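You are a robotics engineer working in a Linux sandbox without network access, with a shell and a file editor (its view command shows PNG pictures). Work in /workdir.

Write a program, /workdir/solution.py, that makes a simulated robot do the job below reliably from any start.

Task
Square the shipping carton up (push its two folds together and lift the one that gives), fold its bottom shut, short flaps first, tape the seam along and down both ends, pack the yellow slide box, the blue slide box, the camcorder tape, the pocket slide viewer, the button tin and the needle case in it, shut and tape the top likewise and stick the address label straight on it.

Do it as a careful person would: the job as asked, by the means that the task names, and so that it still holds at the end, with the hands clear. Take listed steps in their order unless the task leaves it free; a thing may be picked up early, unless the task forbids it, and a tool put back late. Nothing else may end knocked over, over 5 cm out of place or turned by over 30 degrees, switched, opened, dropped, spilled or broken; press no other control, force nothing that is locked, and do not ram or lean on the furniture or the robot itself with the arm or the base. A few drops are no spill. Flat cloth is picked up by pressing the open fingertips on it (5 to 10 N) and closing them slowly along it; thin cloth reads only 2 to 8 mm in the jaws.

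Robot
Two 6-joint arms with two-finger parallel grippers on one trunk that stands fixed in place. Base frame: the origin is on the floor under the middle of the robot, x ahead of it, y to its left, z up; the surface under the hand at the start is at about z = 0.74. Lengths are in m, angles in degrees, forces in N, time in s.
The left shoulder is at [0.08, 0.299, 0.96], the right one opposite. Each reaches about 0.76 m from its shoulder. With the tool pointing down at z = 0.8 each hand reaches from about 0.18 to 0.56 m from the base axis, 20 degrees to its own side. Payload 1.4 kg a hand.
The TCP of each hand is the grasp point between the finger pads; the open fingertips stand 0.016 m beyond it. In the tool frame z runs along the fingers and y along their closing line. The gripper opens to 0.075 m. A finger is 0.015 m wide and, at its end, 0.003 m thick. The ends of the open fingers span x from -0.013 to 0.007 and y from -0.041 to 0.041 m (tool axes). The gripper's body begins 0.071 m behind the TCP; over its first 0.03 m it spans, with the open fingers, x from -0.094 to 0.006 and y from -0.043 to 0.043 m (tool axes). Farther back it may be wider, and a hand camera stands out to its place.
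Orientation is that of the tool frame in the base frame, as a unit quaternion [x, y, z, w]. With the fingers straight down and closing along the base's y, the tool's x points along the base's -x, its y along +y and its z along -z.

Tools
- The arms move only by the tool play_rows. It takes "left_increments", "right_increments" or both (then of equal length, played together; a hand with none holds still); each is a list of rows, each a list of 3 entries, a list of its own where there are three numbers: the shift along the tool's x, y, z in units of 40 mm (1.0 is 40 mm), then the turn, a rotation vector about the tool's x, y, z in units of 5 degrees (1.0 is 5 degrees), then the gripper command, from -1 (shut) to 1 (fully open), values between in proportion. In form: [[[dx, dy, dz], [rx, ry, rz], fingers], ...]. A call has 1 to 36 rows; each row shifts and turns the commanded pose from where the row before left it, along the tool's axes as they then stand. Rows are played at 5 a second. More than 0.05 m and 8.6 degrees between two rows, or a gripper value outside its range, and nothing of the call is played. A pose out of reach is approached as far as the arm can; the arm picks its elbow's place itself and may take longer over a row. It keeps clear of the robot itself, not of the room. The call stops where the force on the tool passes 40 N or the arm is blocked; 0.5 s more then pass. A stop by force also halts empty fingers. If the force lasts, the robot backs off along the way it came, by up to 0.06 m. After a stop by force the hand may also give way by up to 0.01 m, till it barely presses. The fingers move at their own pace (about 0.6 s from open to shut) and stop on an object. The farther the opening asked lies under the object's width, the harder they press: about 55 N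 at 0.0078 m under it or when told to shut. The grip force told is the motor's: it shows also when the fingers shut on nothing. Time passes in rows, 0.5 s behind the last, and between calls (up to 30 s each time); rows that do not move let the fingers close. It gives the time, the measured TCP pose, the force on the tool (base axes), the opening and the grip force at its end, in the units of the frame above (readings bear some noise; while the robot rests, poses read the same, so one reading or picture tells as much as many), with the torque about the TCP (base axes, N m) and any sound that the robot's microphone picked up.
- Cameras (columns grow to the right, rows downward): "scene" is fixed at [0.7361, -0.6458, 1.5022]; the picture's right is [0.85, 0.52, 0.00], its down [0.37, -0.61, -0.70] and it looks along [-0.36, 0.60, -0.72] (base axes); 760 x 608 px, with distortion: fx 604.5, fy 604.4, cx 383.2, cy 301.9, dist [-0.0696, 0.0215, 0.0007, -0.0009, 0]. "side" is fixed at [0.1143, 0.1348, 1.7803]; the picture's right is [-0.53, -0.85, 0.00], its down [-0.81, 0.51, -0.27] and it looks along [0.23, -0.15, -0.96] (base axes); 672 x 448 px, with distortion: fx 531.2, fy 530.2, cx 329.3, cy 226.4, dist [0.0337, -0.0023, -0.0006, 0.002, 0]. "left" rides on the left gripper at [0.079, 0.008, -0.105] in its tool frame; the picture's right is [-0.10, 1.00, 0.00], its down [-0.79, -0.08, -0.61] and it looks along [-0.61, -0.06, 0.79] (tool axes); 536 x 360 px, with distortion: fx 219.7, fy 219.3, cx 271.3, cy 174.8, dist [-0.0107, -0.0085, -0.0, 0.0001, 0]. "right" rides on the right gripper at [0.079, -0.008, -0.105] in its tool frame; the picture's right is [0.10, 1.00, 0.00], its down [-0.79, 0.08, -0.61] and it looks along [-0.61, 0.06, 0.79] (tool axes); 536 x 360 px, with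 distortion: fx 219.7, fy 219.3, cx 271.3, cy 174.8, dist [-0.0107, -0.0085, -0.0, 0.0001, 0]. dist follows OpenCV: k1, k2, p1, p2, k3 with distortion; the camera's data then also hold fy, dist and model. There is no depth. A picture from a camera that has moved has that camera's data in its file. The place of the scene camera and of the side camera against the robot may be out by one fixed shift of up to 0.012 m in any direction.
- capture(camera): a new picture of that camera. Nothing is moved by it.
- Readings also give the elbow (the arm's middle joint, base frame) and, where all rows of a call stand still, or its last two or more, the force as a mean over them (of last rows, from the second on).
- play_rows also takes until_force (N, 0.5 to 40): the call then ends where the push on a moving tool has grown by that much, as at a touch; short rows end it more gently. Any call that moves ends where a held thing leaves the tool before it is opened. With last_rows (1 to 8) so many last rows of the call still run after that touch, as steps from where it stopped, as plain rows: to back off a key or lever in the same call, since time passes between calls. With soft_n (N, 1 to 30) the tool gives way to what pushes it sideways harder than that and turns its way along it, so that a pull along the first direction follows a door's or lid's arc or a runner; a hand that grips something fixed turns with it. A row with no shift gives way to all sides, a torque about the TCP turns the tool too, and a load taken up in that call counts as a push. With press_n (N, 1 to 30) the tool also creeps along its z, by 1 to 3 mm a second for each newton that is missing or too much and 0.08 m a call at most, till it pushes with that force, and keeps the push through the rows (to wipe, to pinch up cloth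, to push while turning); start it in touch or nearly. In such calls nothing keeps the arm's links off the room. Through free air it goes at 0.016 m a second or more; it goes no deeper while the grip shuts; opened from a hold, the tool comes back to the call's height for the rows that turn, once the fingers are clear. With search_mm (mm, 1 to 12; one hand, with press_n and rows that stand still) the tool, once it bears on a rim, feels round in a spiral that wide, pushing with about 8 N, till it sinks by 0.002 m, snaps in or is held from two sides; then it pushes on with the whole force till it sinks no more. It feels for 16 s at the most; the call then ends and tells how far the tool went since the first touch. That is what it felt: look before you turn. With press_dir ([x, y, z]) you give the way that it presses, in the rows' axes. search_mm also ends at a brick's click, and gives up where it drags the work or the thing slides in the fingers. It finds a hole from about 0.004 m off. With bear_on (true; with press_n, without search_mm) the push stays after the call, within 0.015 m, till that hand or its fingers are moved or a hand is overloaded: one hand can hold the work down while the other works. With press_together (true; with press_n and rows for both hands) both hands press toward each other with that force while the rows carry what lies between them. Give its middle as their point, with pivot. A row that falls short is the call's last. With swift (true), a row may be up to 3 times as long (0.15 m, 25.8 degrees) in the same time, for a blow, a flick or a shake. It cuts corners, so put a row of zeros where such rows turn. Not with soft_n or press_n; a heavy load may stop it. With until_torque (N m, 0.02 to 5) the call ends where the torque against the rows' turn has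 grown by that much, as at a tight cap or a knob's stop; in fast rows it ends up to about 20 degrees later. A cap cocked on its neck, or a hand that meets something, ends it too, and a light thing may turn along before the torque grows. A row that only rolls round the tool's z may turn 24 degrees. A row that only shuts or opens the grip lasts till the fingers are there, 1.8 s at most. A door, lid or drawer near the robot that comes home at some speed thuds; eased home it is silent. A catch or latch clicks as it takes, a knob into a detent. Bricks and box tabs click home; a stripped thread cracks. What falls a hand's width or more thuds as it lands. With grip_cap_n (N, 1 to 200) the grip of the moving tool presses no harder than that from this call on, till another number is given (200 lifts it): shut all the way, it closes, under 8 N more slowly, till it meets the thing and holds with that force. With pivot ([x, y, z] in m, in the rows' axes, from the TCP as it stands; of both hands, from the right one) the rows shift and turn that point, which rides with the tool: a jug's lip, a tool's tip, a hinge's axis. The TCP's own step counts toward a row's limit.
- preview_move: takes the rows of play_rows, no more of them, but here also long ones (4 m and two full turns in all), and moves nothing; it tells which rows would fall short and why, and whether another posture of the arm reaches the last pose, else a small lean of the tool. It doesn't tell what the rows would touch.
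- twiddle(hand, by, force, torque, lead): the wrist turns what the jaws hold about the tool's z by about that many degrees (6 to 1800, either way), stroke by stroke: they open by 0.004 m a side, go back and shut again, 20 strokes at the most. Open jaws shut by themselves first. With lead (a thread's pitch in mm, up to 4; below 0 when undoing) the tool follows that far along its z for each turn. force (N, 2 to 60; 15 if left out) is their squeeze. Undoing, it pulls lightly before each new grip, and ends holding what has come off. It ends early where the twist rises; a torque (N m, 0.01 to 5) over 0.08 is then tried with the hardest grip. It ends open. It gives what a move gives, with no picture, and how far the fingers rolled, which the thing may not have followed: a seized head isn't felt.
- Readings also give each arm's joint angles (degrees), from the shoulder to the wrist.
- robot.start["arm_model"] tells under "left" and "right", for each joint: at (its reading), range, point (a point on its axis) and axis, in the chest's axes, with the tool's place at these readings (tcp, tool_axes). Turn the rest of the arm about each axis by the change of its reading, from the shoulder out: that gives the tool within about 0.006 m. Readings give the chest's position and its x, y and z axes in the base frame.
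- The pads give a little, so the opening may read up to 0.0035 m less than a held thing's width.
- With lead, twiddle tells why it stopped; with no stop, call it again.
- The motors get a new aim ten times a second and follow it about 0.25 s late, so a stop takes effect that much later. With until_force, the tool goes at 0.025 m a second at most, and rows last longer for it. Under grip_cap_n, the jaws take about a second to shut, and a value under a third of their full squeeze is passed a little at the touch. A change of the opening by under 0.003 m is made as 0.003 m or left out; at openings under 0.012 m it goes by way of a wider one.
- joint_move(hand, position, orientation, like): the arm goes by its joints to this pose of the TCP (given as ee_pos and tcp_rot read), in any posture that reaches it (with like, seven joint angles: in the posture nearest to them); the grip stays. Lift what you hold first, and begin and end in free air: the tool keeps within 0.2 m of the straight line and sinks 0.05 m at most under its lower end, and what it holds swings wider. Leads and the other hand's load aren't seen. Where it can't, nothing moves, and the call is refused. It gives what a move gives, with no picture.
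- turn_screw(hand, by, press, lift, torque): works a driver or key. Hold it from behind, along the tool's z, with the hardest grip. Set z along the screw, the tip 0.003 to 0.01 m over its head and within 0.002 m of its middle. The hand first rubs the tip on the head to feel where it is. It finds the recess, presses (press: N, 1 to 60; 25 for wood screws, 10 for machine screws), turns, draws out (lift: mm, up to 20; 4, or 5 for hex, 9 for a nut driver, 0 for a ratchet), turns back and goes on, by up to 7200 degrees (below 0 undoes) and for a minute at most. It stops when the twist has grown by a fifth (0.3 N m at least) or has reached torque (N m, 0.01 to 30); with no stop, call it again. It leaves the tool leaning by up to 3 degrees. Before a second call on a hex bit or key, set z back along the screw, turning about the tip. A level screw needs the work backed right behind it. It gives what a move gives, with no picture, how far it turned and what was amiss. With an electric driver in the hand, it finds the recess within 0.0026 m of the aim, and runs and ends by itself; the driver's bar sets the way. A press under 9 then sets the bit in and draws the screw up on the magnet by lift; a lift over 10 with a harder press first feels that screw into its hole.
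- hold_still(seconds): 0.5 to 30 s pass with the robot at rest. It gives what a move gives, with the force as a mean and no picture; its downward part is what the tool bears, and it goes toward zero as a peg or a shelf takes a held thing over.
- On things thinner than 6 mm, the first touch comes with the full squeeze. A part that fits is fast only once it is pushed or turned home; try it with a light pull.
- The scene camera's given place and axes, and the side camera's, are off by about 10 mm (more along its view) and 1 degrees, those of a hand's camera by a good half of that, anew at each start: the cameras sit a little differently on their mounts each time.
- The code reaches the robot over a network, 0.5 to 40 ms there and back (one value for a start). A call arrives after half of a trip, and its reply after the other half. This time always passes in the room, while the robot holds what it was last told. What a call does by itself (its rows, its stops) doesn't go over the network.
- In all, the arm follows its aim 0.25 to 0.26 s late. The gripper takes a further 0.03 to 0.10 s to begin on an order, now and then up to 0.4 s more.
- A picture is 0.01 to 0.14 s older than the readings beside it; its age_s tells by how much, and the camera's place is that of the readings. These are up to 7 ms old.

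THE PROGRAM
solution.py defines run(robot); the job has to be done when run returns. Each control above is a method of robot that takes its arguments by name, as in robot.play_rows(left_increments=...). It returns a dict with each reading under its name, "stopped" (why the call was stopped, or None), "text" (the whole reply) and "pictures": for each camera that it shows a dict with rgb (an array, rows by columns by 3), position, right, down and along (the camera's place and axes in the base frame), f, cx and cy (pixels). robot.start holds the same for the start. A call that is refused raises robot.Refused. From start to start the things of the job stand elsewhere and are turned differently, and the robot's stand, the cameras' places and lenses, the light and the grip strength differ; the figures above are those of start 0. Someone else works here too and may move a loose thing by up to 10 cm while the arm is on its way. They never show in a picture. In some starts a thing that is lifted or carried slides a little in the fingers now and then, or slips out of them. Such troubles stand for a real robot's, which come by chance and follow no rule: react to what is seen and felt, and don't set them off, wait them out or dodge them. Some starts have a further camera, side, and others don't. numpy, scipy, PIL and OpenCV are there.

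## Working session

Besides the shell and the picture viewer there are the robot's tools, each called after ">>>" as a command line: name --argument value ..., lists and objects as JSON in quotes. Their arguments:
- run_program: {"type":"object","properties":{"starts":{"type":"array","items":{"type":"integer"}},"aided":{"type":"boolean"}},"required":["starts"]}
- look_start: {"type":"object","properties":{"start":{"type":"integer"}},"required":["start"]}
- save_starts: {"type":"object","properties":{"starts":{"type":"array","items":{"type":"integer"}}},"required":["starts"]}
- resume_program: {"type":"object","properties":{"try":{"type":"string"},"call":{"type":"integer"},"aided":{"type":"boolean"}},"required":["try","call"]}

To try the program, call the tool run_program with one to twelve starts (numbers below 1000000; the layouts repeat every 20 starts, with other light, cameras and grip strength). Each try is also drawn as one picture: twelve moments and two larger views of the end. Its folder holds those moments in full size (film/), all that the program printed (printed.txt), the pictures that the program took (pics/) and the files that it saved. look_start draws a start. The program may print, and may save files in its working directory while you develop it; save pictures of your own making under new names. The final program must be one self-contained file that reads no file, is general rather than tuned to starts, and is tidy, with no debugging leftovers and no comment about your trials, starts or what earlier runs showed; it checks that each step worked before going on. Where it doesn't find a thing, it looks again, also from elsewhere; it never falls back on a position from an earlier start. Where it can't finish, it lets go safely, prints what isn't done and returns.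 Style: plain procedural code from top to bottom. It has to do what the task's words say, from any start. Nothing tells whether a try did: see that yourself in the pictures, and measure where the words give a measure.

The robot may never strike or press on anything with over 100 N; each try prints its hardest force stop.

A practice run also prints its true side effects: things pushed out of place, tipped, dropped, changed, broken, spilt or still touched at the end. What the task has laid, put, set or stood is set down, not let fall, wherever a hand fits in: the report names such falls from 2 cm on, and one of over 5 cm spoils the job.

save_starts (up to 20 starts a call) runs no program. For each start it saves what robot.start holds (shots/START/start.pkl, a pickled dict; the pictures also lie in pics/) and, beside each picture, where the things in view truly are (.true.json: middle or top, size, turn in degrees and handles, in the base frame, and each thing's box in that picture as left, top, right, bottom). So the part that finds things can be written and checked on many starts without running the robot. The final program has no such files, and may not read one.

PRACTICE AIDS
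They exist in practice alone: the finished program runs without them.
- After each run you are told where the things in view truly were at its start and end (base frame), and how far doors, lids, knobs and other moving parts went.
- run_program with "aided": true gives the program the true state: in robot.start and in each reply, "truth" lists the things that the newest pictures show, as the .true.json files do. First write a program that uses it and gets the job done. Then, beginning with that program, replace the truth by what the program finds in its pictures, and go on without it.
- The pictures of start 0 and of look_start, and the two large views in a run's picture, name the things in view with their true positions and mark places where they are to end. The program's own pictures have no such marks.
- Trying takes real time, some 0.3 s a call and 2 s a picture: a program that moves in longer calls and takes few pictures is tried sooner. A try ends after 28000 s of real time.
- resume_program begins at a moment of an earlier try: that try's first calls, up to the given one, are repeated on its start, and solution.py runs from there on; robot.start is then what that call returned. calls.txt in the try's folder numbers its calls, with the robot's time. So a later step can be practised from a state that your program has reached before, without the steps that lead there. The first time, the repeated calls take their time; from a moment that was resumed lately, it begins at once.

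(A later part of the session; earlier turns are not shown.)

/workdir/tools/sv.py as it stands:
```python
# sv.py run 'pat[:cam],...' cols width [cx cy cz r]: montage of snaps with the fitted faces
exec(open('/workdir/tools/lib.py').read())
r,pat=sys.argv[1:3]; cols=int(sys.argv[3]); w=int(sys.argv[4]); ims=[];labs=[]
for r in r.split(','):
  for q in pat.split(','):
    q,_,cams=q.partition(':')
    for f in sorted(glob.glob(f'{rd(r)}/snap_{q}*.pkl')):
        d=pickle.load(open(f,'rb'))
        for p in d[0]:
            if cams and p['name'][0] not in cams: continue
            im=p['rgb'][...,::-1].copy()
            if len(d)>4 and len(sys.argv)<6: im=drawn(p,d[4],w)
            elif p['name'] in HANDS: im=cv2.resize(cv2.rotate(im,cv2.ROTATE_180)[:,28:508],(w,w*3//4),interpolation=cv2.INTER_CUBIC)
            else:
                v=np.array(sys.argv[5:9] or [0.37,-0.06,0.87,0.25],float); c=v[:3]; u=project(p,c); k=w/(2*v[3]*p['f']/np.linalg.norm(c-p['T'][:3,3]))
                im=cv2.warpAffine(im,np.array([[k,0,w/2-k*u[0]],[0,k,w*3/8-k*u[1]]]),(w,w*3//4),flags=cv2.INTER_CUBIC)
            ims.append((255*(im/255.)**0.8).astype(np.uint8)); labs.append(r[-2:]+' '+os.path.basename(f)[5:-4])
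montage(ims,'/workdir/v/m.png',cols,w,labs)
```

>>> run_program --starts '[14,1,8,10]' --aided true

```text
start 14: the program ran to its end; ended at 721 s after 629 calls; force stops 0; side effects: keep carton left top is still touched; keep carton back top is still touched; keep carton right top is still touched; picture: runs/067_start14/film.png
truly, at the start (base frame, m): shipping carton middle [0.313, 0.042, 0.751], turned -90.0 degrees; yellow slide box middle [0.533, 0.291, 0.762], turned 116.0 degrees; shipping carton inside top [0.271, 0.042, 0.827], turned -90.0 degrees; blue slide box middle [0.485, 0.381, 0.764], turned 169.0 degrees; camcorder tape middle [0.336, 0.228, 0.758], turned 0.0 degrees; pocket slide viewer middle [0.231, 0.227, 0.766], turned -90.0 degrees; button tin middle [0.268, 0.307, 0.762], turned -74.0 degrees; needle case middle [0.345, 0.374, 0.759], turned 103.0 degrees; address label middle [0.421, -0.457, 0.824], turned -90.0 degrees; shipping carton back bottom flap middle [0.227, -0.108, 0.76], turned to 0.0 degrees (shut 90.0, open 0.0); shipping carton back wall middle [0.314, -0.107, 0.76], turned to 178.0 degrees (shut 90.0, open 0.0); shipping carton front bottom flap middle [0.226, 0.042, 0.751], turned to 0.0 degrees (shut 90.0, open 0.0); packing board middle [0.343, -0.062, 0.744], turned -90.0 degrees; shipping carton left bottom flap middle [0.23, 0.077, 0.757], turned to 0.0 degrees (shut 90.0, open 0.0); shipping carton left wall middle [0.312, 0.078, 0.757], turned to 2.0 degrees (shut 90.0, open 0.0); shipping carton right bottom flap middle [0.232, -0.143, 0.753], turned to -0.0 degrees (shut 90.0, open 0.0)
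truly, at the end (base frame, m): shipping carton middle [0.41, -0.04, 0.799], turned -64.0 degrees; yellow slide box middle [0.372, -0.06, 0.77], turned 116.0 degrees; shipping carton inside top [0.341, -0.074, 0.757], turned -64.0 degrees; blue slide box middle [0.311, -0.089, 0.771], turned 117.0 degrees; camcorder tape middle [0.361, -0.061, 0.793], turned -66.0 degrees; pocket slide viewer middle [0.411, -0.115, 0.773], turned -64.0 degrees; button tin middle [0.343, -0.149, 0.769], turned 158.0 degrees; needle case middle [0.307, -0.087, 0.796], turned -65.0 degrees; address label middle [0.421, -0.457, 0.824], turned -90.0 degrees; shipping carton left top flap middle [0.309, -0.008, 0.844], turned to 89.1 degrees (shut 90.0, open 0.0); shipping carton front top flap middle [0.411, -0.04, 0.885], turned to -1.2 degrees (shut 90.0, open 0.0); shipping carton left wall middle [0.292, 0.027, 0.799], turned to 90.0 degrees (shut 90.0, open 0.0); shipping carton back top flap middle [0.271, -0.108, 0.885], turned to -1.3 degrees (shut 90.0, open 0.0); shipping carton left bottom flap middle [0.309, -0.008, 0.755], turned to 89.7 degrees (shut 90.0, open 0.0); shipping carton back wall middle [0.272, -0.107, 0.799], turned to 90.0 degrees (shut 90.0, open 0.0); shipping carton front bottom flap middle [0.376, -0.057, 0.751], turned to 89.9 degrees (shut 90.0, open 0.0)
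truly, parts that move: shipping carton back bottom flap turns from 90 (shut) to 0 (open) degrees: 0 at the start, -10.2 to 89.8 on the way, 89.8 at the end; shipping carton back wall turns from 90 (shut) to 0 (open) degrees: 178 at the start, 45 to 178 on the way, 90 at the end; shipping carton front bottom flap turns from 90 (shut) to 0 (open) degrees: 0 at the start, -4.8 to 90.3 on the way, 89.9 at the end; shipping carton left bottom flap turns from 90 (shut) to 0 (open) degrees: 0 at the start, 0 to 114.6 on the way, 89.7 at the end; shipping carton left wall turns from 90 (shut) to 0 (open) degrees: 2 at the start, 2 to 135 on the way, 90 at the end; shipping carton right bottom flap turns from 90 (shut) to 0 (open) degrees: -0 at the start, -0 to 112.3 on the way, 89.7 at the end; shipping carton right wall turns from 90 (shut) to 0 (open) degrees: 2 at the start, 2 to 135 on the way, 90 at the end; shipping carton left top flap turns from 90 (shut) to 0 (open) degrees: 0 at the start, 0 to 119.4 on the way, 89.1 at the end
FAILED started2 the left arm is at the end of its reach

start 1: the program ran to its end; ended at 478 s after 378 calls; force stops 0; side effects: none; picture: runs/067_start1/film.png
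truly, at the start (base frame, m): shipping carton middle [0.305, 0.116, 0.751], turned -90.0 degrees; yellow slide box middle [0.44, 0.301, 0.764], turned 0.0 degrees; shipping carton inside top [0.263, 0.116, 0.827], turned -90.0 degrees; blue slide box middle [0.47, 0.415, 0.764], turned -111.0 degrees; camcorder tape middle [0.33, 0.301, 0.758], turned 0.0 degrees; pocket slide viewer middle [0.225, 0.301, 0.766], turned -90.0 degrees; button tin middle [0.225, 0.389, 0.762], turned -90.0 degrees; needle case middle [0.314, 0.428, 0.759], turned -31.0 degrees; address label middle [0.411, -0.384, 0.824], turned -90.0 degrees; shipping carton back wall middle [0.306, -0.034, 0.76], turned to 178.0 degrees (shut 90.0, open 0.0); shipping carton back bottom flap middle [0.219, -0.034, 0.76], turned to 0.0 degrees (shut 90.0, open 0.0); packing board middle [0.335, 0.011, 0.744], turned -90.0 degrees; shipping carton right wall middle [0.306, -0.069, 0.753], turned to 2.0 degrees (shut 90.0, open 0.0); shipping carton front bottom flap middle [0.219, 0.116, 0.751], turned to 0.0 degrees (shut 90.0, open 0.0); shipping carton right bottom flap middle [0.223, -0.069, 0.753], turned to -0.0 degrees (shut 90.0, open 0.0); shipping carton left wall middle [0.305, 0.151, 0.757], turned to 2.0 degrees (shut 90.0, open 0.0)
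truly, at the end (base frame, m): shipping carton middle [0.375, -0.076, 0.873], turned -87.0 degrees; yellow slide box middle [0.44, 0.301, 0.764], turned 0.0 degrees; shipping carton inside top [0.452, -0.072, 0.913], turned -87.0 degrees; blue slide box middle [0.47, 0.415, 0.764], turned -111.0 degrees; camcorder tape middle [0.33, 0.301, 0.758], turned 0.0 degrees; pocket slide viewer middle [0.225, 0.301, 0.766], turned -90.0 degrees; button tin middle [0.225, 0.389, 0.762], turned -90.0 degrees; needle case middle [0.314, 0.428, 0.759], turned -31.0 degrees; address label middle [0.411, -0.384, 0.824], turned -90.0 degrees; shipping carton front bottom flap middle [0.414, -0.074, 0.92], turned to 90.3 degrees (shut 90.0, open 0.0); shipping carton left bottom flap middle [0.447, -0.002, 0.915], turned to 90.0 degrees (shut 90.0, open 0.0); shipping carton back bottom flap middle [0.491, -0.077, 0.918], turned to 90.0 degrees (shut 90.0, open 0.0); shipping carton right bottom flap middle [0.458, -0.149, 0.915], turned to 90.0 degrees (shut 90.0, open 0.0); shipping carton left wall middle [0.446, 0.036, 0.871], turned to 87.4 degrees (shut 90.0, open 0.0); shipping carton back wall middle [0.528, -0.075, 0.869], turned to 92.6 degrees (shut 90.0, open 0.0); shipping carton right wall middle [0.457, -0.187, 0.871], turned to 87.4 degrees (shut 90.0, open 0.0)
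truly, parts that move: shipping carton back wall turns from 90 (shut) to 0 (open) degrees: 178 at the start, 86.6 to 178 on the way, 92.6 at the end; shipping carton back bottom flap turns from 90 (shut) to 0 (open) degrees: 0 at the start, -4.8 to 90 on the way, 90 at the end; shipping carton right wall turns from 90 (shut) to 0 (open) degrees: 2 at the start, 2 to 135 on the way, 87.4 at the end; shipping carton front bottom flap turns from 90 (shut) to 0 (open) degrees: 0 at the start, -5.2 to 90.3 on the way, 90.3 at the end; shipping carton right bottom flap turns from 90 (shut) to 0 (open) degrees: -0 at the start, -0 to 110 on the way, 90 at the end; shipping carton left wall turns from 90 (shut) to 0 (open) degrees: 2 at the start, 2 to 135 on the way, 87.4 at the end; shipping carton left bottom flap turns from 90 (shut) to 0 (open) degrees: 0 at the start, 0 to 114.4 on the way, 90 at the end; shipping carton left top flap turns from 90 (shut) to 0 (open) degrees: 0 at the start, 0 to 1.7 on the way, 1.2 at the end
FAILED upright the hand did not get hold of the lying carton

start 8: the program ran to its end; ended at 379 s after 313 calls; force stops 0; side effects: keep carton front bottom is still touched; keep carton front top is still touched; picture: runs/067_start8/film.png
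truly, at the start (base frame, m): shipping carton middle [0.314, -0.102, 0.751], turned -91.0 degrees; yellow slide box middle [0.517, 0.117, 0.764], turned -166.0 degrees; shipping carton inside top [0.272, -0.101, 0.827], turned -91.0 degrees; blue slide box middle [0.434, 0.268, 0.761], turned -17.0 degrees; camcorder tape middle [0.327, 0.241, 0.758], turned 96.0 degrees; pocket slide viewer middle [0.238, 0.084, 0.766], turned -91.0 degrees; button tin middle [0.254, 0.169, 0.762], turned 1.0 degrees; needle case middle [0.334, 0.078, 0.759], turned 13.0 degrees; address label middle [0.409, -0.604, 0.824], turned -91.0 degrees; shipping carton back wall middle [0.311, -0.252, 0.76], turned to 178.0 degrees (shut 90.0, open 0.0); shipping carton back top flap middle [0.398, -0.254, 0.76], turned to 0.0 degrees (shut 90.0, open 0.0); packing board middle [0.342, -0.208, 0.744], turned -91.0 degrees; shipping carton right wall middle [0.311, -0.287, 0.753], turned to 2.0 degrees (shut 90.0, open 0.0); shipping carton right top flap middle [0.393, -0.289, 0.753], turned to -0.0 degrees (shut 90.0, open 0.0); shipping carton back bottom flap middle [0.225, -0.25, 0.76], turned to 0.0 degrees (shut 90.0, open 0.0); shipping carton front top flap middle [0.4, -0.104, 0.751], turned to 0.0 degrees (shut 90.0, open 0.0)
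truly, at the end (base frame, m): shipping carton middle [0.229, -0.201, 0.888], turned -61.0 degrees; yellow slide box middle [0.517, 0.117, 0.764], turned -166.0 degrees; shipping carton inside top [0.307, -0.162, 0.879], turned -61.0 degrees; blue slide box middle [0.434, 0.269, 0.761], turned -16.0 degrees; camcorder tape middle [0.327, 0.241, 0.758], turned 96.0 degrees; pocket slide viewer middle [0.414, 0.188, 0.766], turned -90.0 degrees; button tin middle [0.254, 0.169, 0.762], turned 1.0 degrees; needle case middle [0.331, 0.136, 0.759], turned 12.0 degrees; address label middle [0.409, -0.604, 0.824], turned -91.0 degrees; shipping carton left bottom flap middle [0.279, -0.095, 0.892], turned to -12.7 degrees (shut 90.0, open 0.0); shipping carton front bottom flap middle [0.258, -0.149, 0.951], turned to 0.5 degrees (shut 90.0, open 0.0); shipping carton left wall middle [0.249, -0.149, 0.838], turned to 40.3 degrees (shut 90.0, open 0.0); shipping carton back bottom flap middle [0.394, -0.221, 0.948], turned to -3.0 degrees (shut 90.0, open 0.0); shipping carton back wall middle [0.364, -0.273, 0.886], turned to 139.7 degrees (shut 90.0, open 0.0); shipping carton left top flap middle [0.221, -0.199, 0.778], turned to 1.1 degrees (shut 90.0, open 0.0); packing board middle [0.342, -0.208, 0.744], turned -91.0 degrees
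truly, parts that move: shipping carton back wall turns from 90 (shut) to 0 (open) degrees: 178 at the start, 45 to 178 on the way, 139.7 at the end; shipping carton back top flap turns from 90 (shut) to 0 (open) degrees: 0 at the start, -1.1 to 0.5 on the way, -1 at the end; shipping carton right wall turns from 90 (shut) to 0 (open) degrees: 2 at the start, 2 to 135 on the way, 35 at the end; shipping carton right top flap turns from 90 (shut) to 0 (open) degrees: -0 at the start, -0.1 to 6.7 on the way, 1.2 at the end; shipping carton back bottom flap turns from 90 (shut) to 0 (open) degrees: 0 at the start, -8.1 to 0.4 on the way, -3 at the end; shipping carton front top flap turns from 90 (shut) to 0 (open) degrees: 0 at the start, -1.3 to 2.2 on the way, 1.6 at the end; shipping carton right bottom flap turns from 90 (shut) to 0 (open) degrees: -0 at the start, -0 to 44 on the way, 6 at the end; shipping carton left top flap turns from 90 (shut) to 0 (open) degrees: 0 at the start, -1.5 to 2.5 on the way, 1.1 at the end
FAILED folded the hand did not get hold of a flap

start 10: the program ran to its end; ended at 157 s after 116 calls; force stops 0; side effects: none; picture: runs/067_start10/film.png
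truly, at the start (base frame, m): shipping carton middle [0.308, 0.083, 0.751], turned -89.0 degrees; yellow slide box middle [0.495, -0.021, 0.764], turned -62.0 degrees; shipping carton inside top [0.266, 0.083, 0.827], turned -89.0 degrees; blue slide box middle [0.485, 0.115, 0.764], turned -86.0 degrees; camcorder tape middle [0.235, 0.454, 0.755], turned 84.0 degrees; pocket slide viewer middle [0.224, 0.267, 0.766], turned -89.0 degrees; button tin middle [0.223, 0.355, 0.762], turned -89.0 degrees; needle case middle [0.33, 0.381, 0.759], turned 10.0 degrees; address label middle [0.422, -0.415, 0.824], turned -89.0 degrees; shipping carton back bottom flap middle [0.224, -0.068, 0.76], turned to 0.0 degrees (shut 90.0, open 0.0); shipping carton back wall middle [0.31, -0.066, 0.76], turned to 178.0 degrees (shut 90.0, open 0.0); shipping carton front bottom flap middle [0.221, 0.082, 0.751], turned to 0.0 degrees (shut 90.0, open 0.0); packing board middle [0.34, -0.021, 0.744], turned -89.0 degrees; shipping carton right wall middle [0.311, -0.102, 0.753], turned to 2.0 degrees (shut 90.0, open 0.0); shipping carton left bottom flap middle [0.225, 0.117, 0.757], turned to 0.0 degrees (shut 90.0, open 0.0); shipping carton left wall middle [0.307, 0.119, 0.757], turned to 2.0 degrees (shut 90.0, open 0.0)
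truly, at the end (base frame, m): yellow slide box middle [0.469, 0.4, 0.764], turned -63.0 degrees; shipping carton inside top [0.266, 0.083, 0.827], turned -89.0 degrees; blue slide box middle [0.395, 0.275, 0.764], turned -87.0 degrees; camcorder tape middle [0.235, 0.454, 0.755], turned 84.0 degrees; pocket slide viewer middle [0.224, 0.267, 0.766], turned -89.0 degrees; needle case middle [0.33, 0.381, 0.759], turned 10.0 degrees; address label middle [0.422, -0.415, 0.824], turned -89.0 degrees; shipping carton front top flap middle [0.394, 0.085, 0.751], turned to 0.0 degrees (shut 90.0, open 0.0); shipping carton left top flap middle [0.389, 0.12, 0.757], turned to 0.0 degrees (shut 90.0, open 0.0); shipping carton left wall middle [0.307, 0.119, 0.757], turned to 2.0 degrees (shut 90.0, open 0.0); carton leaflet middle [0.664, 0.003, 0.873], turned -87.0 degrees; shipping carton back top flap middle [0.397, -0.065, 0.76], turned to 0.0 degrees (shut 90.0, open 0.0); packing board middle [0.34, -0.021, 0.744], turned -89.0 degrees; shipping carton right top flap middle [0.393, -0.1, 0.753], turned to -0.0 degrees (shut 90.0, open 0.0); shipping carton back wall middle [0.31, -0.066, 0.76], turned to 178.0 degrees (shut 90.0, open 0.0); shipping carton left bottom flap middle [0.225, 0.117, 0.757], turned to 0.0 degrees (shut 90.0, open 0.0)
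truly, parts that move: shipping carton back bottom flap turns from 90 (shut) to 0 (open) degrees: 0 at the start, 0 to 0 on the way, 0 at the end; shipping carton back wall turns from 90 (shut) to 0 (open) degrees: 178 at the start, 178 to 178 on the way, 178 at the end; shipping carton front bottom flap turns from 90 (shut) to 0 (open) degrees: 0 at the start, 0 to 0 on the way, 0 at the end; shipping carton right wall turns from 90 (shut) to 0 (open) degrees: 2 at the start, 2 to 2 on the way, 2 at the end; shipping carton left bottom flap turns from 90 (shut) to 0 (open) degrees: 0 at the start, 0 to 0 on the way, 0 at the end; shipping carton left wall turns from 90 (shut) to 0 (open) degrees: 2 at the start, 2 to 2 on the way, 2 at the end; shipping carton left top flap turns from 90 (shut) to 0 (open) degrees: 0 at the start, 0 to 0 on the way, 0 at the end; shipping carton front top flap turns from 90 (shut) to 0 (open) degrees: 0 at the start, 0 to 0 on the way, 0 at the end
FAILED clear the left arm cannot reach a pose on its way (joints [  -8.   79.  -76.   89.    8. -103.])
```

```bash
cd /workdir
cat > tools/lg.sh <<'E'
# lg.sh run from to
awk "/CHECK $2 /,/CHECK $3 /" runs/$1/log.txt | grep -v -E "^sweep|^ +~|^    [a-zA-Z_]+[\(\[ ].*[\(=]|Traceback|^$|left the tool" | sed 's/  */ /g; s/\[ /[/g; s/\. / /g; s/\.\]/]/g; s/File "solution.py", //' | cut -c1-200
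E
sh tools/lg.sh 067_start14 open0 upright | awk '/^ (l |roll|TXT)/{printf " |%s",$0; next}{printf "\n%s",$0}' | sed 's/TXT [0-9]* heard://g; s/ roll / /g'
```

```text
CHECK open0 101 t 143.4
5 beside [0.308, 0.041, 0.751] -88.0 0 lw=19 rtf=1 rw=19 | l [0.297 0.172 0.752] e[-2 1 0] f[0 0 -2] w0.0 r [0.32 -0.225 0.774] e[-1 -2 1] f[0 0 -2] w0.0
6 over [0.377, -0.042, 0.758] -88.0 4 bw=45 ltf=1 lw=135 rtf=1 rw=135 | l [0.369 0.091 0.75 ] e[-5 4 -4] f[1 -4 0] w0.0 r [0.385 -0.069 0.848] e[3 -6 3] f[0 4 -4] w0.0
7 carton [0.376 -0.025 0.826] -86.8 by [-4 4 0] -0.2 th 88 [-2 -0 1 -5] s0.45 vs truth [0 5 -2] 0.8 tilt 1 ltf=1 lw=90 rtf=1 rw=90
8 carton [0.377 -0.023 0.826] -85.6 by [2 2 -0] 1.3 th 89 [-3 1 2 -1] s0.38 vs truth [2 6 -2] 2.1 tilt 0 btf=-1 bw=90 ltf=1 lw=89 rw=89
CHECK tube 121 t 174.0
9 tipped [0.386, -0.027, 0.799] -88.0 24 bbf=-1 btf=-1 bw=90 lw=89 rw=89 | l [0.362 -0.037 0.98 ] e[-1 1 -6] f[0 0 1] w2.8 r [0.276 -0.299 1.056] e[-1 1 1] f[-1 0 3] w0.0
CHECK stood 138 t 198.1
10 tape gun [0.358 -0.311 0.779] 6 [0.8 0.8] vs truth [4 4 1] 1 tilt 0
11 carton [0.348 -0.058 0.873] -63.8 by [0 3 2] -1.8 th 87 [-4 0 -2 -1] s0.55 vs truth [5 6 -0] -1.1 tilt 0 bw=93 lw=87 rw=87
CHECK aside 156 t 215.3
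take | l [0.259 -0.047 0.977] e[0 0 -1] f[0 0 0] w2.4 r [0.356 -0.272 0.852] e[-2 0 -6] f[-3 -3 6] w49.6
12 carton [0.341 -0.065 0.873] -61.2 by [1 -0 -2] 0.8 th 86 [1 1 -1 1] s0.56 vs truth [1 1 -1] 1.2 tilt 0 bw=93 lw=86
13 right15 [0.275, -0.109, 0.878] -62.0 91 bw=86 fbf=-1 lw=93 rbf=15 rw=93 | l [0.252 -0.057 0.981] e[2 -1 3] f[2 -4 1] w2.4 r [0.345 -0.18 0.973] e[1 -2 0] f[-2 3 2] w0.0
14 right60 [0.273, -0.102, 0.873] -62.0 90 bw=86 fbf=-1 lw=93 rbf=50 rw=93 | l [0.25 -0.053 0.978] e[0 3 0] f[1 -3 1] w2.4 r [0.335 -0.153 0.948] e[0 -11 -1] f[-1 3 -4] w0.0
15 right108 [0.275, -0.101, 0.873] -61.0 90 fbf=-1 lw=88 rbf=112 rtf=1 rw=88 | l [0.251 -0.053 0.978] e[1 3 0] f[-1 1 1] w2.4 r [0.337 -0.143 0.9 ] e[-11 -15 -3] f[2 0 -4] w0.0
16 carton [0.342 -0.062 0.873] -59.6 by [1 4 -0] 1.6 th 87 [0 64 -1 1] s0.49 vs truth [0 2 -1] 2.1 tilt 0 bw=92 fbf=-1 lw=87 rbf=63 rw=87
take | l [0.25 -0.054 0.978] e[0 2 0] f[0 -1 1] w2.8 r [0.315 -0.176 0.969] e[-2 -1 0] f[0 -1 4] w2.8
17 left15 [0.275, -0.102, 0.873] -62.0 88 bbf=-1 bw=93 fbf=-2 lbf=23 lw=86 rbf=63 rw=86 | l [0.269 0.004 0.978] e[3 -3 5] f[2 -5 -2] w0.0 r [0.314 -0.177 0.969] e[-3 -2 0] f[-2 4 3] w2.4
18 left60 [0.276, -0.102, 0.873] -62.0 90 bbf=-1 bw=93 fbf=-4 lbf=60 lw=86 rbf=63 rw=86 | l [0.286 -0.024 0.951] e[-1 1 2] f[2 -3 -6] w0.0 r [0.316 -0.176 0.969] e[-1 -1 0] f[-1 2 3] w2.4
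19 left100 [0.276, -0.102, 0.873] -62.0 90 bbf=-1 bw=87 fbf=-4 lbf=114 lw=92 rbf=63 rw=92 | l [0.291 -0.019 0.901] e[-8 10 -10] f[0 0 -5] w0.0 r [0.316 -0.177 0.969] e[-1 -1 0] f[0 -2 3] w2.4
20 carton [0.342 -0.058 0.873] -60.6 by [0 4 1] -1.0 th 91 [65 63 -5 -3] s0.60 vs truth [-1 8 -1] 0.8 tilt 0 bbf=-1 fbf=-4 lbf=65 lw=90 rbf=63 rtf=1 rw=90
take | l [0.232 -0.016 0.973] e[0 -2 0] f[-2 2 2] w2.8 r [0.316 -0.177 0.969] e[-1 -2 0] f[0 -1 3] w2.8
CHECK shorts 221 t 279.9
21 carton [0.344 -0.063 0.873] -60.3 by [2 -5 -1] 0.3 th 91 [68 64 -2 -1] s0.59 vs truth [0 3 -0] 1.0 tilt 0 bbf=-1 fbf=-1 lbf=65 ltf=1 lw=90 rbf=63 rw=90
22 iron [0.276, -0.102, 0.873] -61.0 90 bbf=-1 bw=89 fbf=-1 lbf=89 ltf=1 lw=90 rbf=92 | l [0.232 -0.016 0.973] e[0 -2 0] f[-2 2 1] w2.4 r [0.362 -0.054 0.923] e[2 2 3] f[0 -1 -3] w0.0
23 front46 [0.279, -0.107, 0.873] -61.0 90 bbf=-1 bw=87 fbf=43 lbf=89 ltf=1 lw=92 rbf=92 | l [0.264 -0.004 0.958] e[-1 -2 1] f[0 1 -4] w2.4 r [0.363 -0.054 0.923] e[3 2 3] f[0 -1 -3] w0.0
CHECK started 234 t 297.2
24 carton [0.427 -0.077 0.873] -46.4 by [-3 -2 -1] -0.4 th 91 [90 90 45 1] s0.57 vs truth [-0 6 -0] 0.9 tilt 0 bbf=-1 bw=87 fbf=44 lbf=84 lw=92 rbf=88 rw=92
25 front46 [0.372, -0.136, 0.873] -47.0 90 bbf=-1 bw=87 fbf=44 lbf=84 lw=92 rbf=88 rw=92 | l [0.336 -0.038 0.957] e[-1 -1 0] f[2 -5 -8] w2.4 r [0.406 -0.149 0.991] e[-2 3 -5] f[0 -1 0] w0.0
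26 front72 [0.372, -0.137, 0.873] -48.0 90 bbf=-9 bw=87 fbf=68 lbf=87 ltf=1 lw=92 rbf=89 | l [0.344 -0.03 0.94 ] e[-1 -2 3] f[-1 0 -7] w2.8 r [0.406 -0.149 0.991] e[-2 3 -5] f[0 -1 0] w0.0
27 shared [0.372, -0.137, 0.873] -48.0 90 bbf=-10 bw=87 fbf=69 lbf=87 lw=92 rbf=89 rw=92 | l [0.345 -0.03 0.939] e[-1 -2 2] f[-1 1 1] w2.8 r [0.433 -0.127 0.94 ] e[-8 -7 3] f[1 0 -14] w0.0
28 alone [0.367, -0.134, 0.873] -50.0 90 bbf=-1 bw=88 fbf=90 lbf=90 lw=91 rbf=90 rw=91 | l [0.323 0.026 0.945] e[-1 -1 0] f[0 2 0] w17.6 r [0.427 -0.125 0.923] e[-13 -5 -14] f[-2 -2 -8] w0.0
29 carton [0.432 -0.076 0.873] -48.9 by [5 1 0] -2.5 th 94 [91 92 92 0] s0.58 vs truth [0 7 -0] 0.9 tilt 0 bbf=-1 bw=88 fbf=90 lbf=90 lw=91 rbf=90 rw=91
take | l [0.424 0.05 0.973] e[3 1 0] f[1 -2 -2] w2.8 r [0.432 -0.122 0.924] e[-10 -3 1] f[0 0 -15] w0.0
30 back46 [0.371, -0.131, 0.873] -50.0 90 bbf=46 bw=88 fbf=90 lbf=90 lw=91 rbf=90 rw=91 | l [0.395 0.025 0.957] e[2 0 0] f[-4 2 -4] w2.8 r [0.431 -0.122 0.923] e[-10 -3 0] f[0 0 -15] w0.0
31 back72 [0.371, -0.131, 0.873] -50.0 90 bbf=72 bw=88 fbf=90 lbf=90 lw=91 rbf=90 rw=91 | l [0.385 0.017 0.936] e[1 0 -1] f[-4 1 -7] w2.8 r [0.431 -0.122 0.923] e[-10 -3 0] f[0 0 -15] w0.0
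32 back40 [0.371, -0.131, 0.873] -49.0 90 bbf=41 bw=88 fbf=90 lbf=90 lw=91 rbf=90 rw=91 | l [0.396 0.027 0.96 ] e[1 0 -1] f[-1 0 0] w2.8 r [0.431 -0.122 0.923] e[-10 -3 0] f[0 0 -15] w0.0
33 carton [0.424 -0.078 0.873] -48.4 by [-8 -1 -1] 0.6 th 91 [88 89 54 41] s0.52 vs truth [0 6 -0] 0.7 tilt 0 bbf=40 bw=89 fbf=52 lbf=86 ltf=1 lw=90 rbf=87
34 seam [0.365, -0.134, 0.873] -49.0 90 bbf=87 bw=89 fbf=90 lbf=90 ltf=1 lw=90 rbf=90 | l [0.372 -0.018 0.924] e[-2 4 2] f[0 -1 -22] w74.4 r [0.277 -0.298 1.05 ] e[0 2 -6] f[-2 -1 4] w0.0
35 carton [0.423 -0.078 0.873] -48.1 by [-1 0 -1] 0.3 th 91 [89 91 92 92] s0.45 vs truth [0 6 0] 0.7 tilt 0 bbf=87 bw=89 fbf=90 lbf=90 ltf=1 lw=90 rbf=90
CHECK folded 283 t 351.1
36 tape gun [0.265 -0.377 0.775] 66 [0.83 0.73] vs truth [7 -1 -3] 1 tilt 0
37 tape gun [0.61 -0.275 1.049] 144 [0.83] vs truth [7 14 -3] 18 tilt 91
 slid [3 0 5] [3.4 -0 ]
38 carton [0.418 -0.071 0.873] -47.3 by [-5 7 1] 0.7 th 89 [91 92 91 92] s0.54 vs truth [-3 12 0] 1.1 tilt 0 bbf=88 bw=90 fbf=90 lbf=90 ltf=1 lw=90
CHECK gun0 305 t 377.3 | [0.124 -0.002 108 ] [131 -2 -5] [-6.2 0.8 -0.7] | [0.124 0.008 108 ] [130 -2 -4] [-6.2 0.4 -0.5] |  rip | [0.124 0.02 108 ] [128 1 20] [-5.8 -0.9 0.4] | [0.124 0.032 108 ] [124 -1 31] [-5.5 -1.2 0.3] | [0.124 0.042 108 ] [120 -1 43] [-5 -1.5 0.5] |  rip | [0.123 0.052 108 ] [123 3 55] [-1.4 -1 -1.5] | [0.119 0.064 105 ] [123 0 62] [0.1 -0.5 -1.4] | [0.112 0.066 105 ] [116 -0 67] [-0.3 0.1 -1.1] | [0.108 0.062 100 ] [109 -2 61] [-0.1 0.1 -5.8] | [0.098 0.062 100 ] [99 1 61] [-0.1 -0.4 -5.5] |  rip | [0.088 0.062 100 ] [89 1 61] [-0.1 -0.9 -5.4] | [0.072 0.062 100 ] [73 1 61] [-0.1 -0.9 -5.8] |  rip | [0.055 0.062 100 ] [56 1 61] [-0.2 -0.6 -6 ] | [0.035 0.062 100 ] [36 1 61] [-0.2 -0.9 -5.9]
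39 cells [0.362, -0.136, 0.873] -49.0 90 bbf=89 bw=90 fbf=90 lbf=90 ltf=1 lw=90 | l [0.369 -0.019 0.923] e[-5 2 1] f[0 0 -22] w74.4 r [0.443 -0.097 0.934] e[1 0 -1] f[-1 0 -6] w21.6
40 edge [0.363, -0.135, 0.873] -49.0 90 bbf=89 bw=90 fbf=90 lbf=90 lw=90 rbf=90 | l [0.417 0.004 0.926] e[1 -5 3] f[0 0 -20] w0.0 r [0.442 -0.095 0.934] e[0 1 -1] f[-1 -1 -6] w21.6 |  rip | [0.02 0.062 89.737] [17 -1 61] [0.3 -2.6 -4.7] |  rip | [0.004 0.062 78.789] [4 -1 61] [-0 -3.3 -3.8] |  rip | [-0.012 0.062 67.842] [-13 -1 61] [-0.2 -2.8 -3.7] | [-0.028 0.062 56.895] [-26 1 62] [0.1 -0.1 -5.7] |  rip | [-0.044 0.062 45.947] [-44 0 61] [0.5 0.7 -6.2] |  rip | [-0.06 0.062 35 ] [-56 -2 61] [-0.4 -0.4 -5.3] |  rip | [-0.076 0.062 35 ] [-78 1 61] [-0.4 -0.3 -4.9] | [-0.092 0.062 35 ] [-93 0 61] [-0.5 -0.6 -4.6] | [-0.108 0.062 35 ] [-121 -3 39] [0.5 -0.5 -1.8] | [-0.117 0.064 35 ] [-111 3 71] [0.2 -1.1 0.3] | [-0.127 0.056 35 ] [-123 1 67] [-0.1 -0.7 0 ] | [-0.128 0.047 35 ] [-126 -0 52] [0.5 0.5 -1.2] |  rip | [-0.124 0.044 33 ] [-117 -6 48] [5.7 1.3 -1.4] |  rip | [-0.124 0.034 33 ] [-118 -4 29] [6.6 2.9 -2.6] | [-0.124 0.022 33 ] [-118 -2 23] [6 1.8 -1.6] | [-0.124 0.01 33 ] [-118 -2 11] [5.9 1.7 -1.5] |  rip | [-0.124 0.002 33 ] [-118 -1 2] [6 1.5 -1.6]
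41 wall2 [0.364, -0.135, 0.873] -48.0 90 bbf=89 bw=90 fbf=90 lbf=90 lw=90 rbf=90 | l [0.418 0.005 0.926] e[2 -4 3] f[0 0 -20] w0.0 r [0.338 0.015 0.875] e[4 -5 0] f[5 -3 -2] w21.6 | [-0.124 0.002 42 ] [-117 -0 -3] [6.6 2.7 -3.3] |  snap | [-0.124 0.002 50 ] [-117 -1 1] [6 2.5 -3.2] | [-0.124 0.002 58 ] [-119 -0 4] [6.3 4 -4.5]
CHECK taped0 350 t 421.3
42 tape gun [0.255 -0.376 0.927] 66 [0.81] vs truth [8 2 -1] 1 tilt 2
 slid [0 1 -1] [1.1 0.2]
43 carton [0.428 -0.079 0.873] -47.3 by [10 -9 6] -0.0 th 92 [92 90 87 88] s0.48 vs truth [6 7 0] 0.6 tilt 0 fbf=90 ftf=1 lw=90 rtf=1 rw=90
CHECK taped 360 t 441.3
44 pinched [0.374, -0.144, 0.873] -46.0 90 fbf=90 lbf=89 ltf=1 lw=90 rbf=89 rtf=1 rw=90 | l [0.315 -0.033 0.868] e[3 -4 7] f[6 -6 -2] w0.0 r [0.472 -0.206 0.861] e[4 -6 0] f[-5 4 0] w0.0
45 hung [0.393, -0.104, 0.95] -61.0 169 fbf=90 lbf=89 ltf=1 lw=90 rbf=89 rw=90 | l [0.324 -0.001 0.932] e[4 0 1] f[0 -2 4] w0.0 r [0.442 -0.203 0.928] e[2 -4 -3] f[-4 4 1] w0.0
46 laid [0.406, -0.069, 0.904] -87.0 180 fbf=90 lbf=89 ltf=1 lw=90 rbf=89 rtf=1 rw=90 | l [0.384 0.052 0.88 ] e[4 2 4] f[1 -8 -1] w0.0 r [0.409 -0.18 0.88 ] e[9 0 4] f[-3 4 1] w0.0
47 carton [0.406 -0.064 0.826] -86.1 by [4 0 0] -1.1 th 90 [0 -2 -1 -2] s0.48 vs truth [0 6 -2] 0.5 tilt 0 lbf=89 ltf=1 lw=90 rbf=89 rtf=1 rw=90
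CHECK lying 380 t 464.8
48 tipped [0.465, -0.069, 0.911] -87.0 154 fbf=90 ltf=1 rbf=89 rtf=1 rw=90 | l [0.381 -0.077 0.951] e[-2 -2 -2] f[1 0 -1] w2.4 r [0.277 -0.296 1.051] e[0 4 -4] f[-3 -1 6] w0.0
49 carton [0.327 -0.062 0.799] -58.1 by [2 3 3] -0.1 th 90 [-1 1 -4 -2] s0.62 vs truth [2 4 -1] 0.8 tilt 0 fbf=90 ftf=-1 lbf=89 ltf=1 lw=90 rtf=1
CHECK upright 396 t 485.6
```

View /workdir/runs/067_start14/film.png

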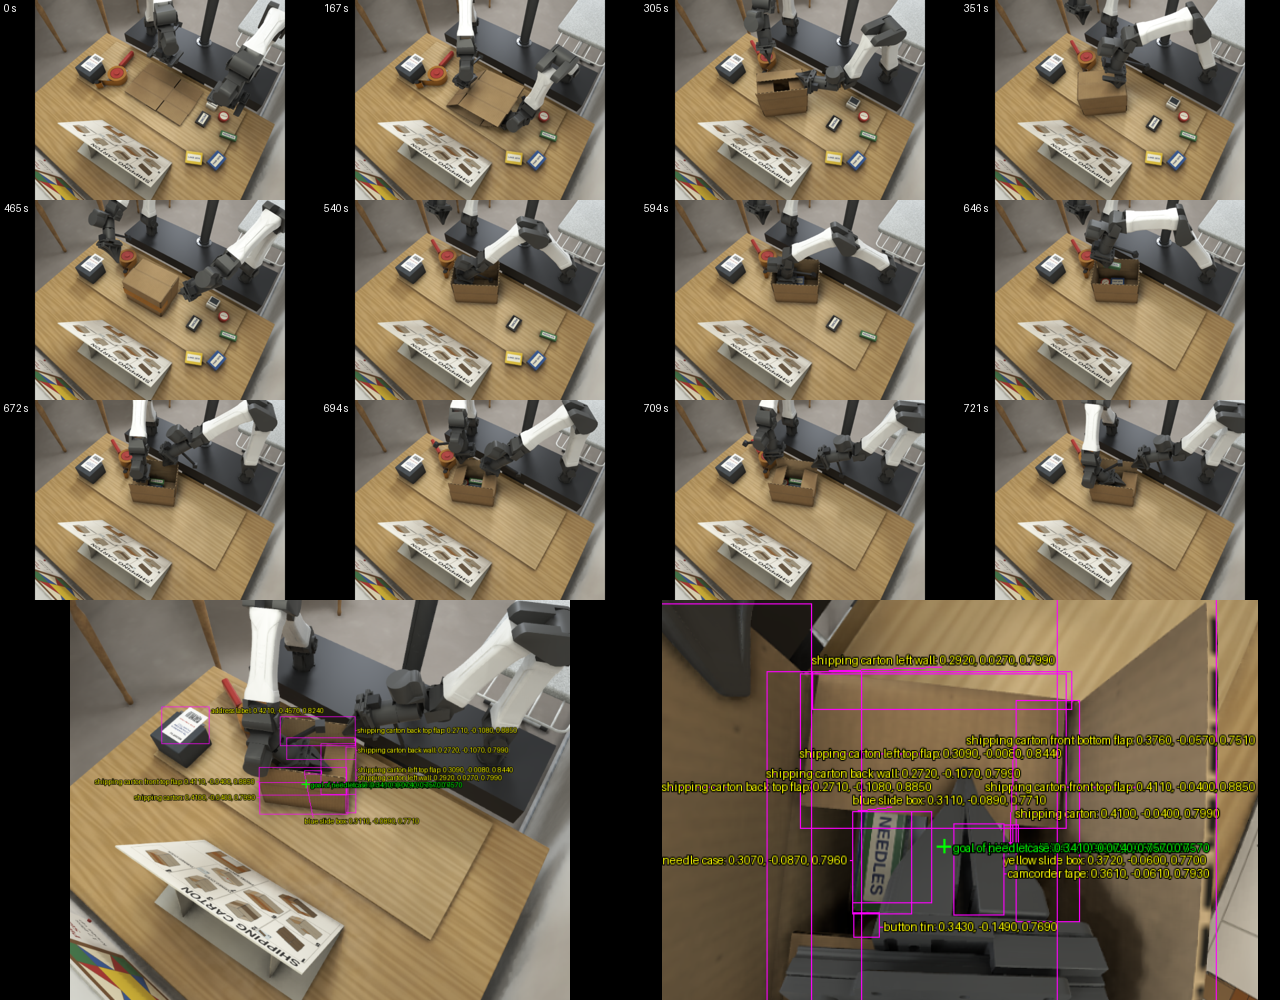

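```bash
cd /workdir && cat > tools/lg.sh <<'E'
# lg.sh run from to [grep -v pattern]
awk "/CHECK $2 /,/CHECK $3 /" runs/$1/log.txt | grep -v -E "^sweep|^ +~|^    [a-zA-Z_]+[\(\[ ].*[\(=]|Traceback|^$|left the tool|${4:-ZZZ}" | sed 's/  */ /g; s/\[ /[/g; s/\. / /g; s/\.\]/]/g; s/File "solution.py", //; s/ [a-z]*f=-\?1\b//g; s/ [br]w=[0-9]*//g; s/0\.\([0-9]\)/.\1/g' | cut -c1-200 | awk '/^ (l |roll|TXT)/{printf " |%s",$0; next}{printf "\n%s",$0}' | sed 's/TXT [0-9]* heard://g; s/ roll \[[^]]*\]/ /g'; echo
E
sh tools/lg.sh 067_start14 shorts2 none | tail -12; sh tools/lg.sh 067_start1 gun0 none;  python3 tools/sv.py 067_start14,067_start1 '043:s,044:s' 2 600 0.42 -0.07 0.9 0.17
```

```text
 line 1647, in s_started2
 line 1219, in start_long
 line 1228, in bend
 line 308, in go
 line 259, in move
 line 210, in play
 anchor(h)
 line 226, in anchor
 require(near, f'the {hand} arm is at the end of its reach')
 line 126, in require
<run_path>.Failed: the left arm is at the end of its reach
87 failed [.41, -.04, .799] -64.0 90 fbf=89 lbf=89 ltf=89 lw=90 rtf=93 | l [.229 -.02 .899] e[-33 -11 16] f[0 0 0] w2.4 r [.358 -.066 .849] e[2 0 3] f[0 -3 -1] w.0

CHECK gun0 292 t 375.5 |  [133 -2 6] [-6.1 .2 0 ] |  [132 -1 2] [-6.1 .1 -.6] |  rip |  [131 -0 15] [-5.9 -.5 -.8] |  [126 -1 34] [-5.5 -1.4 -.1] |  [124 -1 40] [-5.2 -1.3 -.3] |  [126 1 60] [-1.8 .3 -1.9] |  [126 3 64] [.1 0 -2.1] |  [113 -1 65] [-.1 .2 -1.6] |  rip |  [113 -1 63] [-.2 .6 -6.8] |  [100 4 63] [-.2 -.8 -5.9] |  rip |  [90 2 63] [-.1 -1.7 -5.5] |  [73 -0 63] [-.4 -.6 -6.1] |  rip |  [56 -1 64] [-.7 .5 -7 ] |  [36 1 64] [-.6 .3 -7.4]
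39 cells [.356, -.129, .873] -48.0 90 bbf=89 fbf=90 lbf=90 lw=87 | l [.357 -.011 .923] e[-6 1 1] f[1 0 -24] w74.7 r [.434 -.091 .937] e[1 -1 2] f[0 1 -7] w21.9
40 edge [.358, -.128, .873] -48.0 90 bbf=89 fbf=90 lbf=90 lw=87 | l [.405 .015 .925] e[-1 0 2] f[0 -1 -20] w.0 r [.433 -.09 .937] e[0 0 2] f[0 1 -8] w21.9 |  rip |  [13 -3 64] [.2 -1.1 -6.1] |  [2 -1 62] [0 -2.8 -4.4] |  rip |  [-15 -2 63] [.7 1 -6.3] |  rip |  [-26 -1 62] [1.8 4.3 -9 ] |  rip |  [-46 -1 61] [2.4 4 -8.3] |  rip |  [-58 -3 61] [1.7 2.2 -6.7] |  [-74 0 61] [1.3 2.2 -6.6] |  rip |  [-94 -2 61] [1.9 3.2 -6.9] |  [-112 1 61] [2.7 4.2 -7.8] |  [-123 3 60] [2.4 2.5 -1.3] |  [-127 -0 56] [2 2.1 -.5] |  [-130 1 50] [2.7 3.1 -1.6] |  [-83 -21 60] [5.5 3.7 -3.3] |  [-85 -18 61] [3.9 4.7 -6.8] |  [-85 -13 60] [2.7 4 -9.2] |  rip |  [-86 -11 58] [3.9 4.9 -13 ] |  [-84 -9 59] [3.8 4 -14.2]
41 wall2 [.36, -.129, .873] -47.0 90 bbf=90 fbf=90 lbf=90 lw=87 | l [.405 .015 .925] e[0 0 2] f[0 -1 -20] w.0 r [.345 -.01 .932] e[21 -36 57] f[6 0 -14] w21.9 |  [-79 -5 59] [3.9 5.6 -16.7] |  [-76 -0 62] [3.7 7.5 -18 ] |  [-78 11 63] [1.7 6.1 -15.9] |  rip
CHECK taped0 338 t 421.6 |  snap
42 tape gun [.251 -.376 .923] 68 [.85] vs truth [9 3 0] 1 tilt 1
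 slid [-0 -0 0] [.8 -0 ]
43 carton [.412 -.068 .873] -45.8 by [4 -4 1] 1.0 th 87 [89 90 93 90] s.54 vs truth [-3 9 0] 1.7 tilt 0 fbf=90 lbf=90 lw=87
CHECK taped 348 t 441.7
44 pinched [.361, -.128, .873] -47.0 90 fbf=90 lbf=90 lw=87 rbf=90 | l [.296 -.026 .869] e[2 -4 8] f[6 -6 -3] w.0 r [.455 -.19 .857] e[-1 -2 -4] f[-6 3 0] w.0
45 hung [.361, -.105, .945] -58.0 130 fbf=90 lbf=90 lw=87 rbf=90 | l [.311 .006 .931] e[3 1 0] f[-1 -2 4] w.0 r [.43 -.191 .924] e[-2 -1 -7] f[-5 1 3] w.0
46 laid [.366, -.075, .887] -87.0 96 fbf=90 lbf=90 lw=87 rbf=90 | l [.376 .049 .878] e[-4 -2 2] f[0 -5 1] w.0 r [.396 -.181 .867] e[-4 0 -9] f[-2 4 1] w.0
47 carton [.42 -.04 .826] -85.2 by [18 24 12] -.2 th 90 [-1 0 0 0] s.38 vs truth [-13 34 -47] 1.6 tilt 90 fbf=90 lbf=90 lw=87 rbf=90
CHECK lying 368 t 465.7
48 tipped [.375, -.076, .873] -87.0 92 bbf=90 fbf=90 lbf=90 lw=87 rbf=90 | l [.396 -.052 .957] e[-1 -1 4] f[2 -1 -1] w.0 r [.275 -.3 1.053] e[-2 0 -2] f[-2 0 6] w.0
 line 1656, in run
 line 1644, in s_upright
 line 1125, in stand_up
 line 126, in require
<run_path>.Failed: the hand did not get hold of the lying carton
49 failed [.375, -.076, .873] -87.0 92 bbf=90 fbf=90 lbf=90 lw=87 rbf=90 | l [.396 -.052 .957] e[-1 -1 4] f[2 -1 -1] w.0 r [.275 -.3 1.053] e[-2 0 -2] f[-2 0 6] w.0
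```

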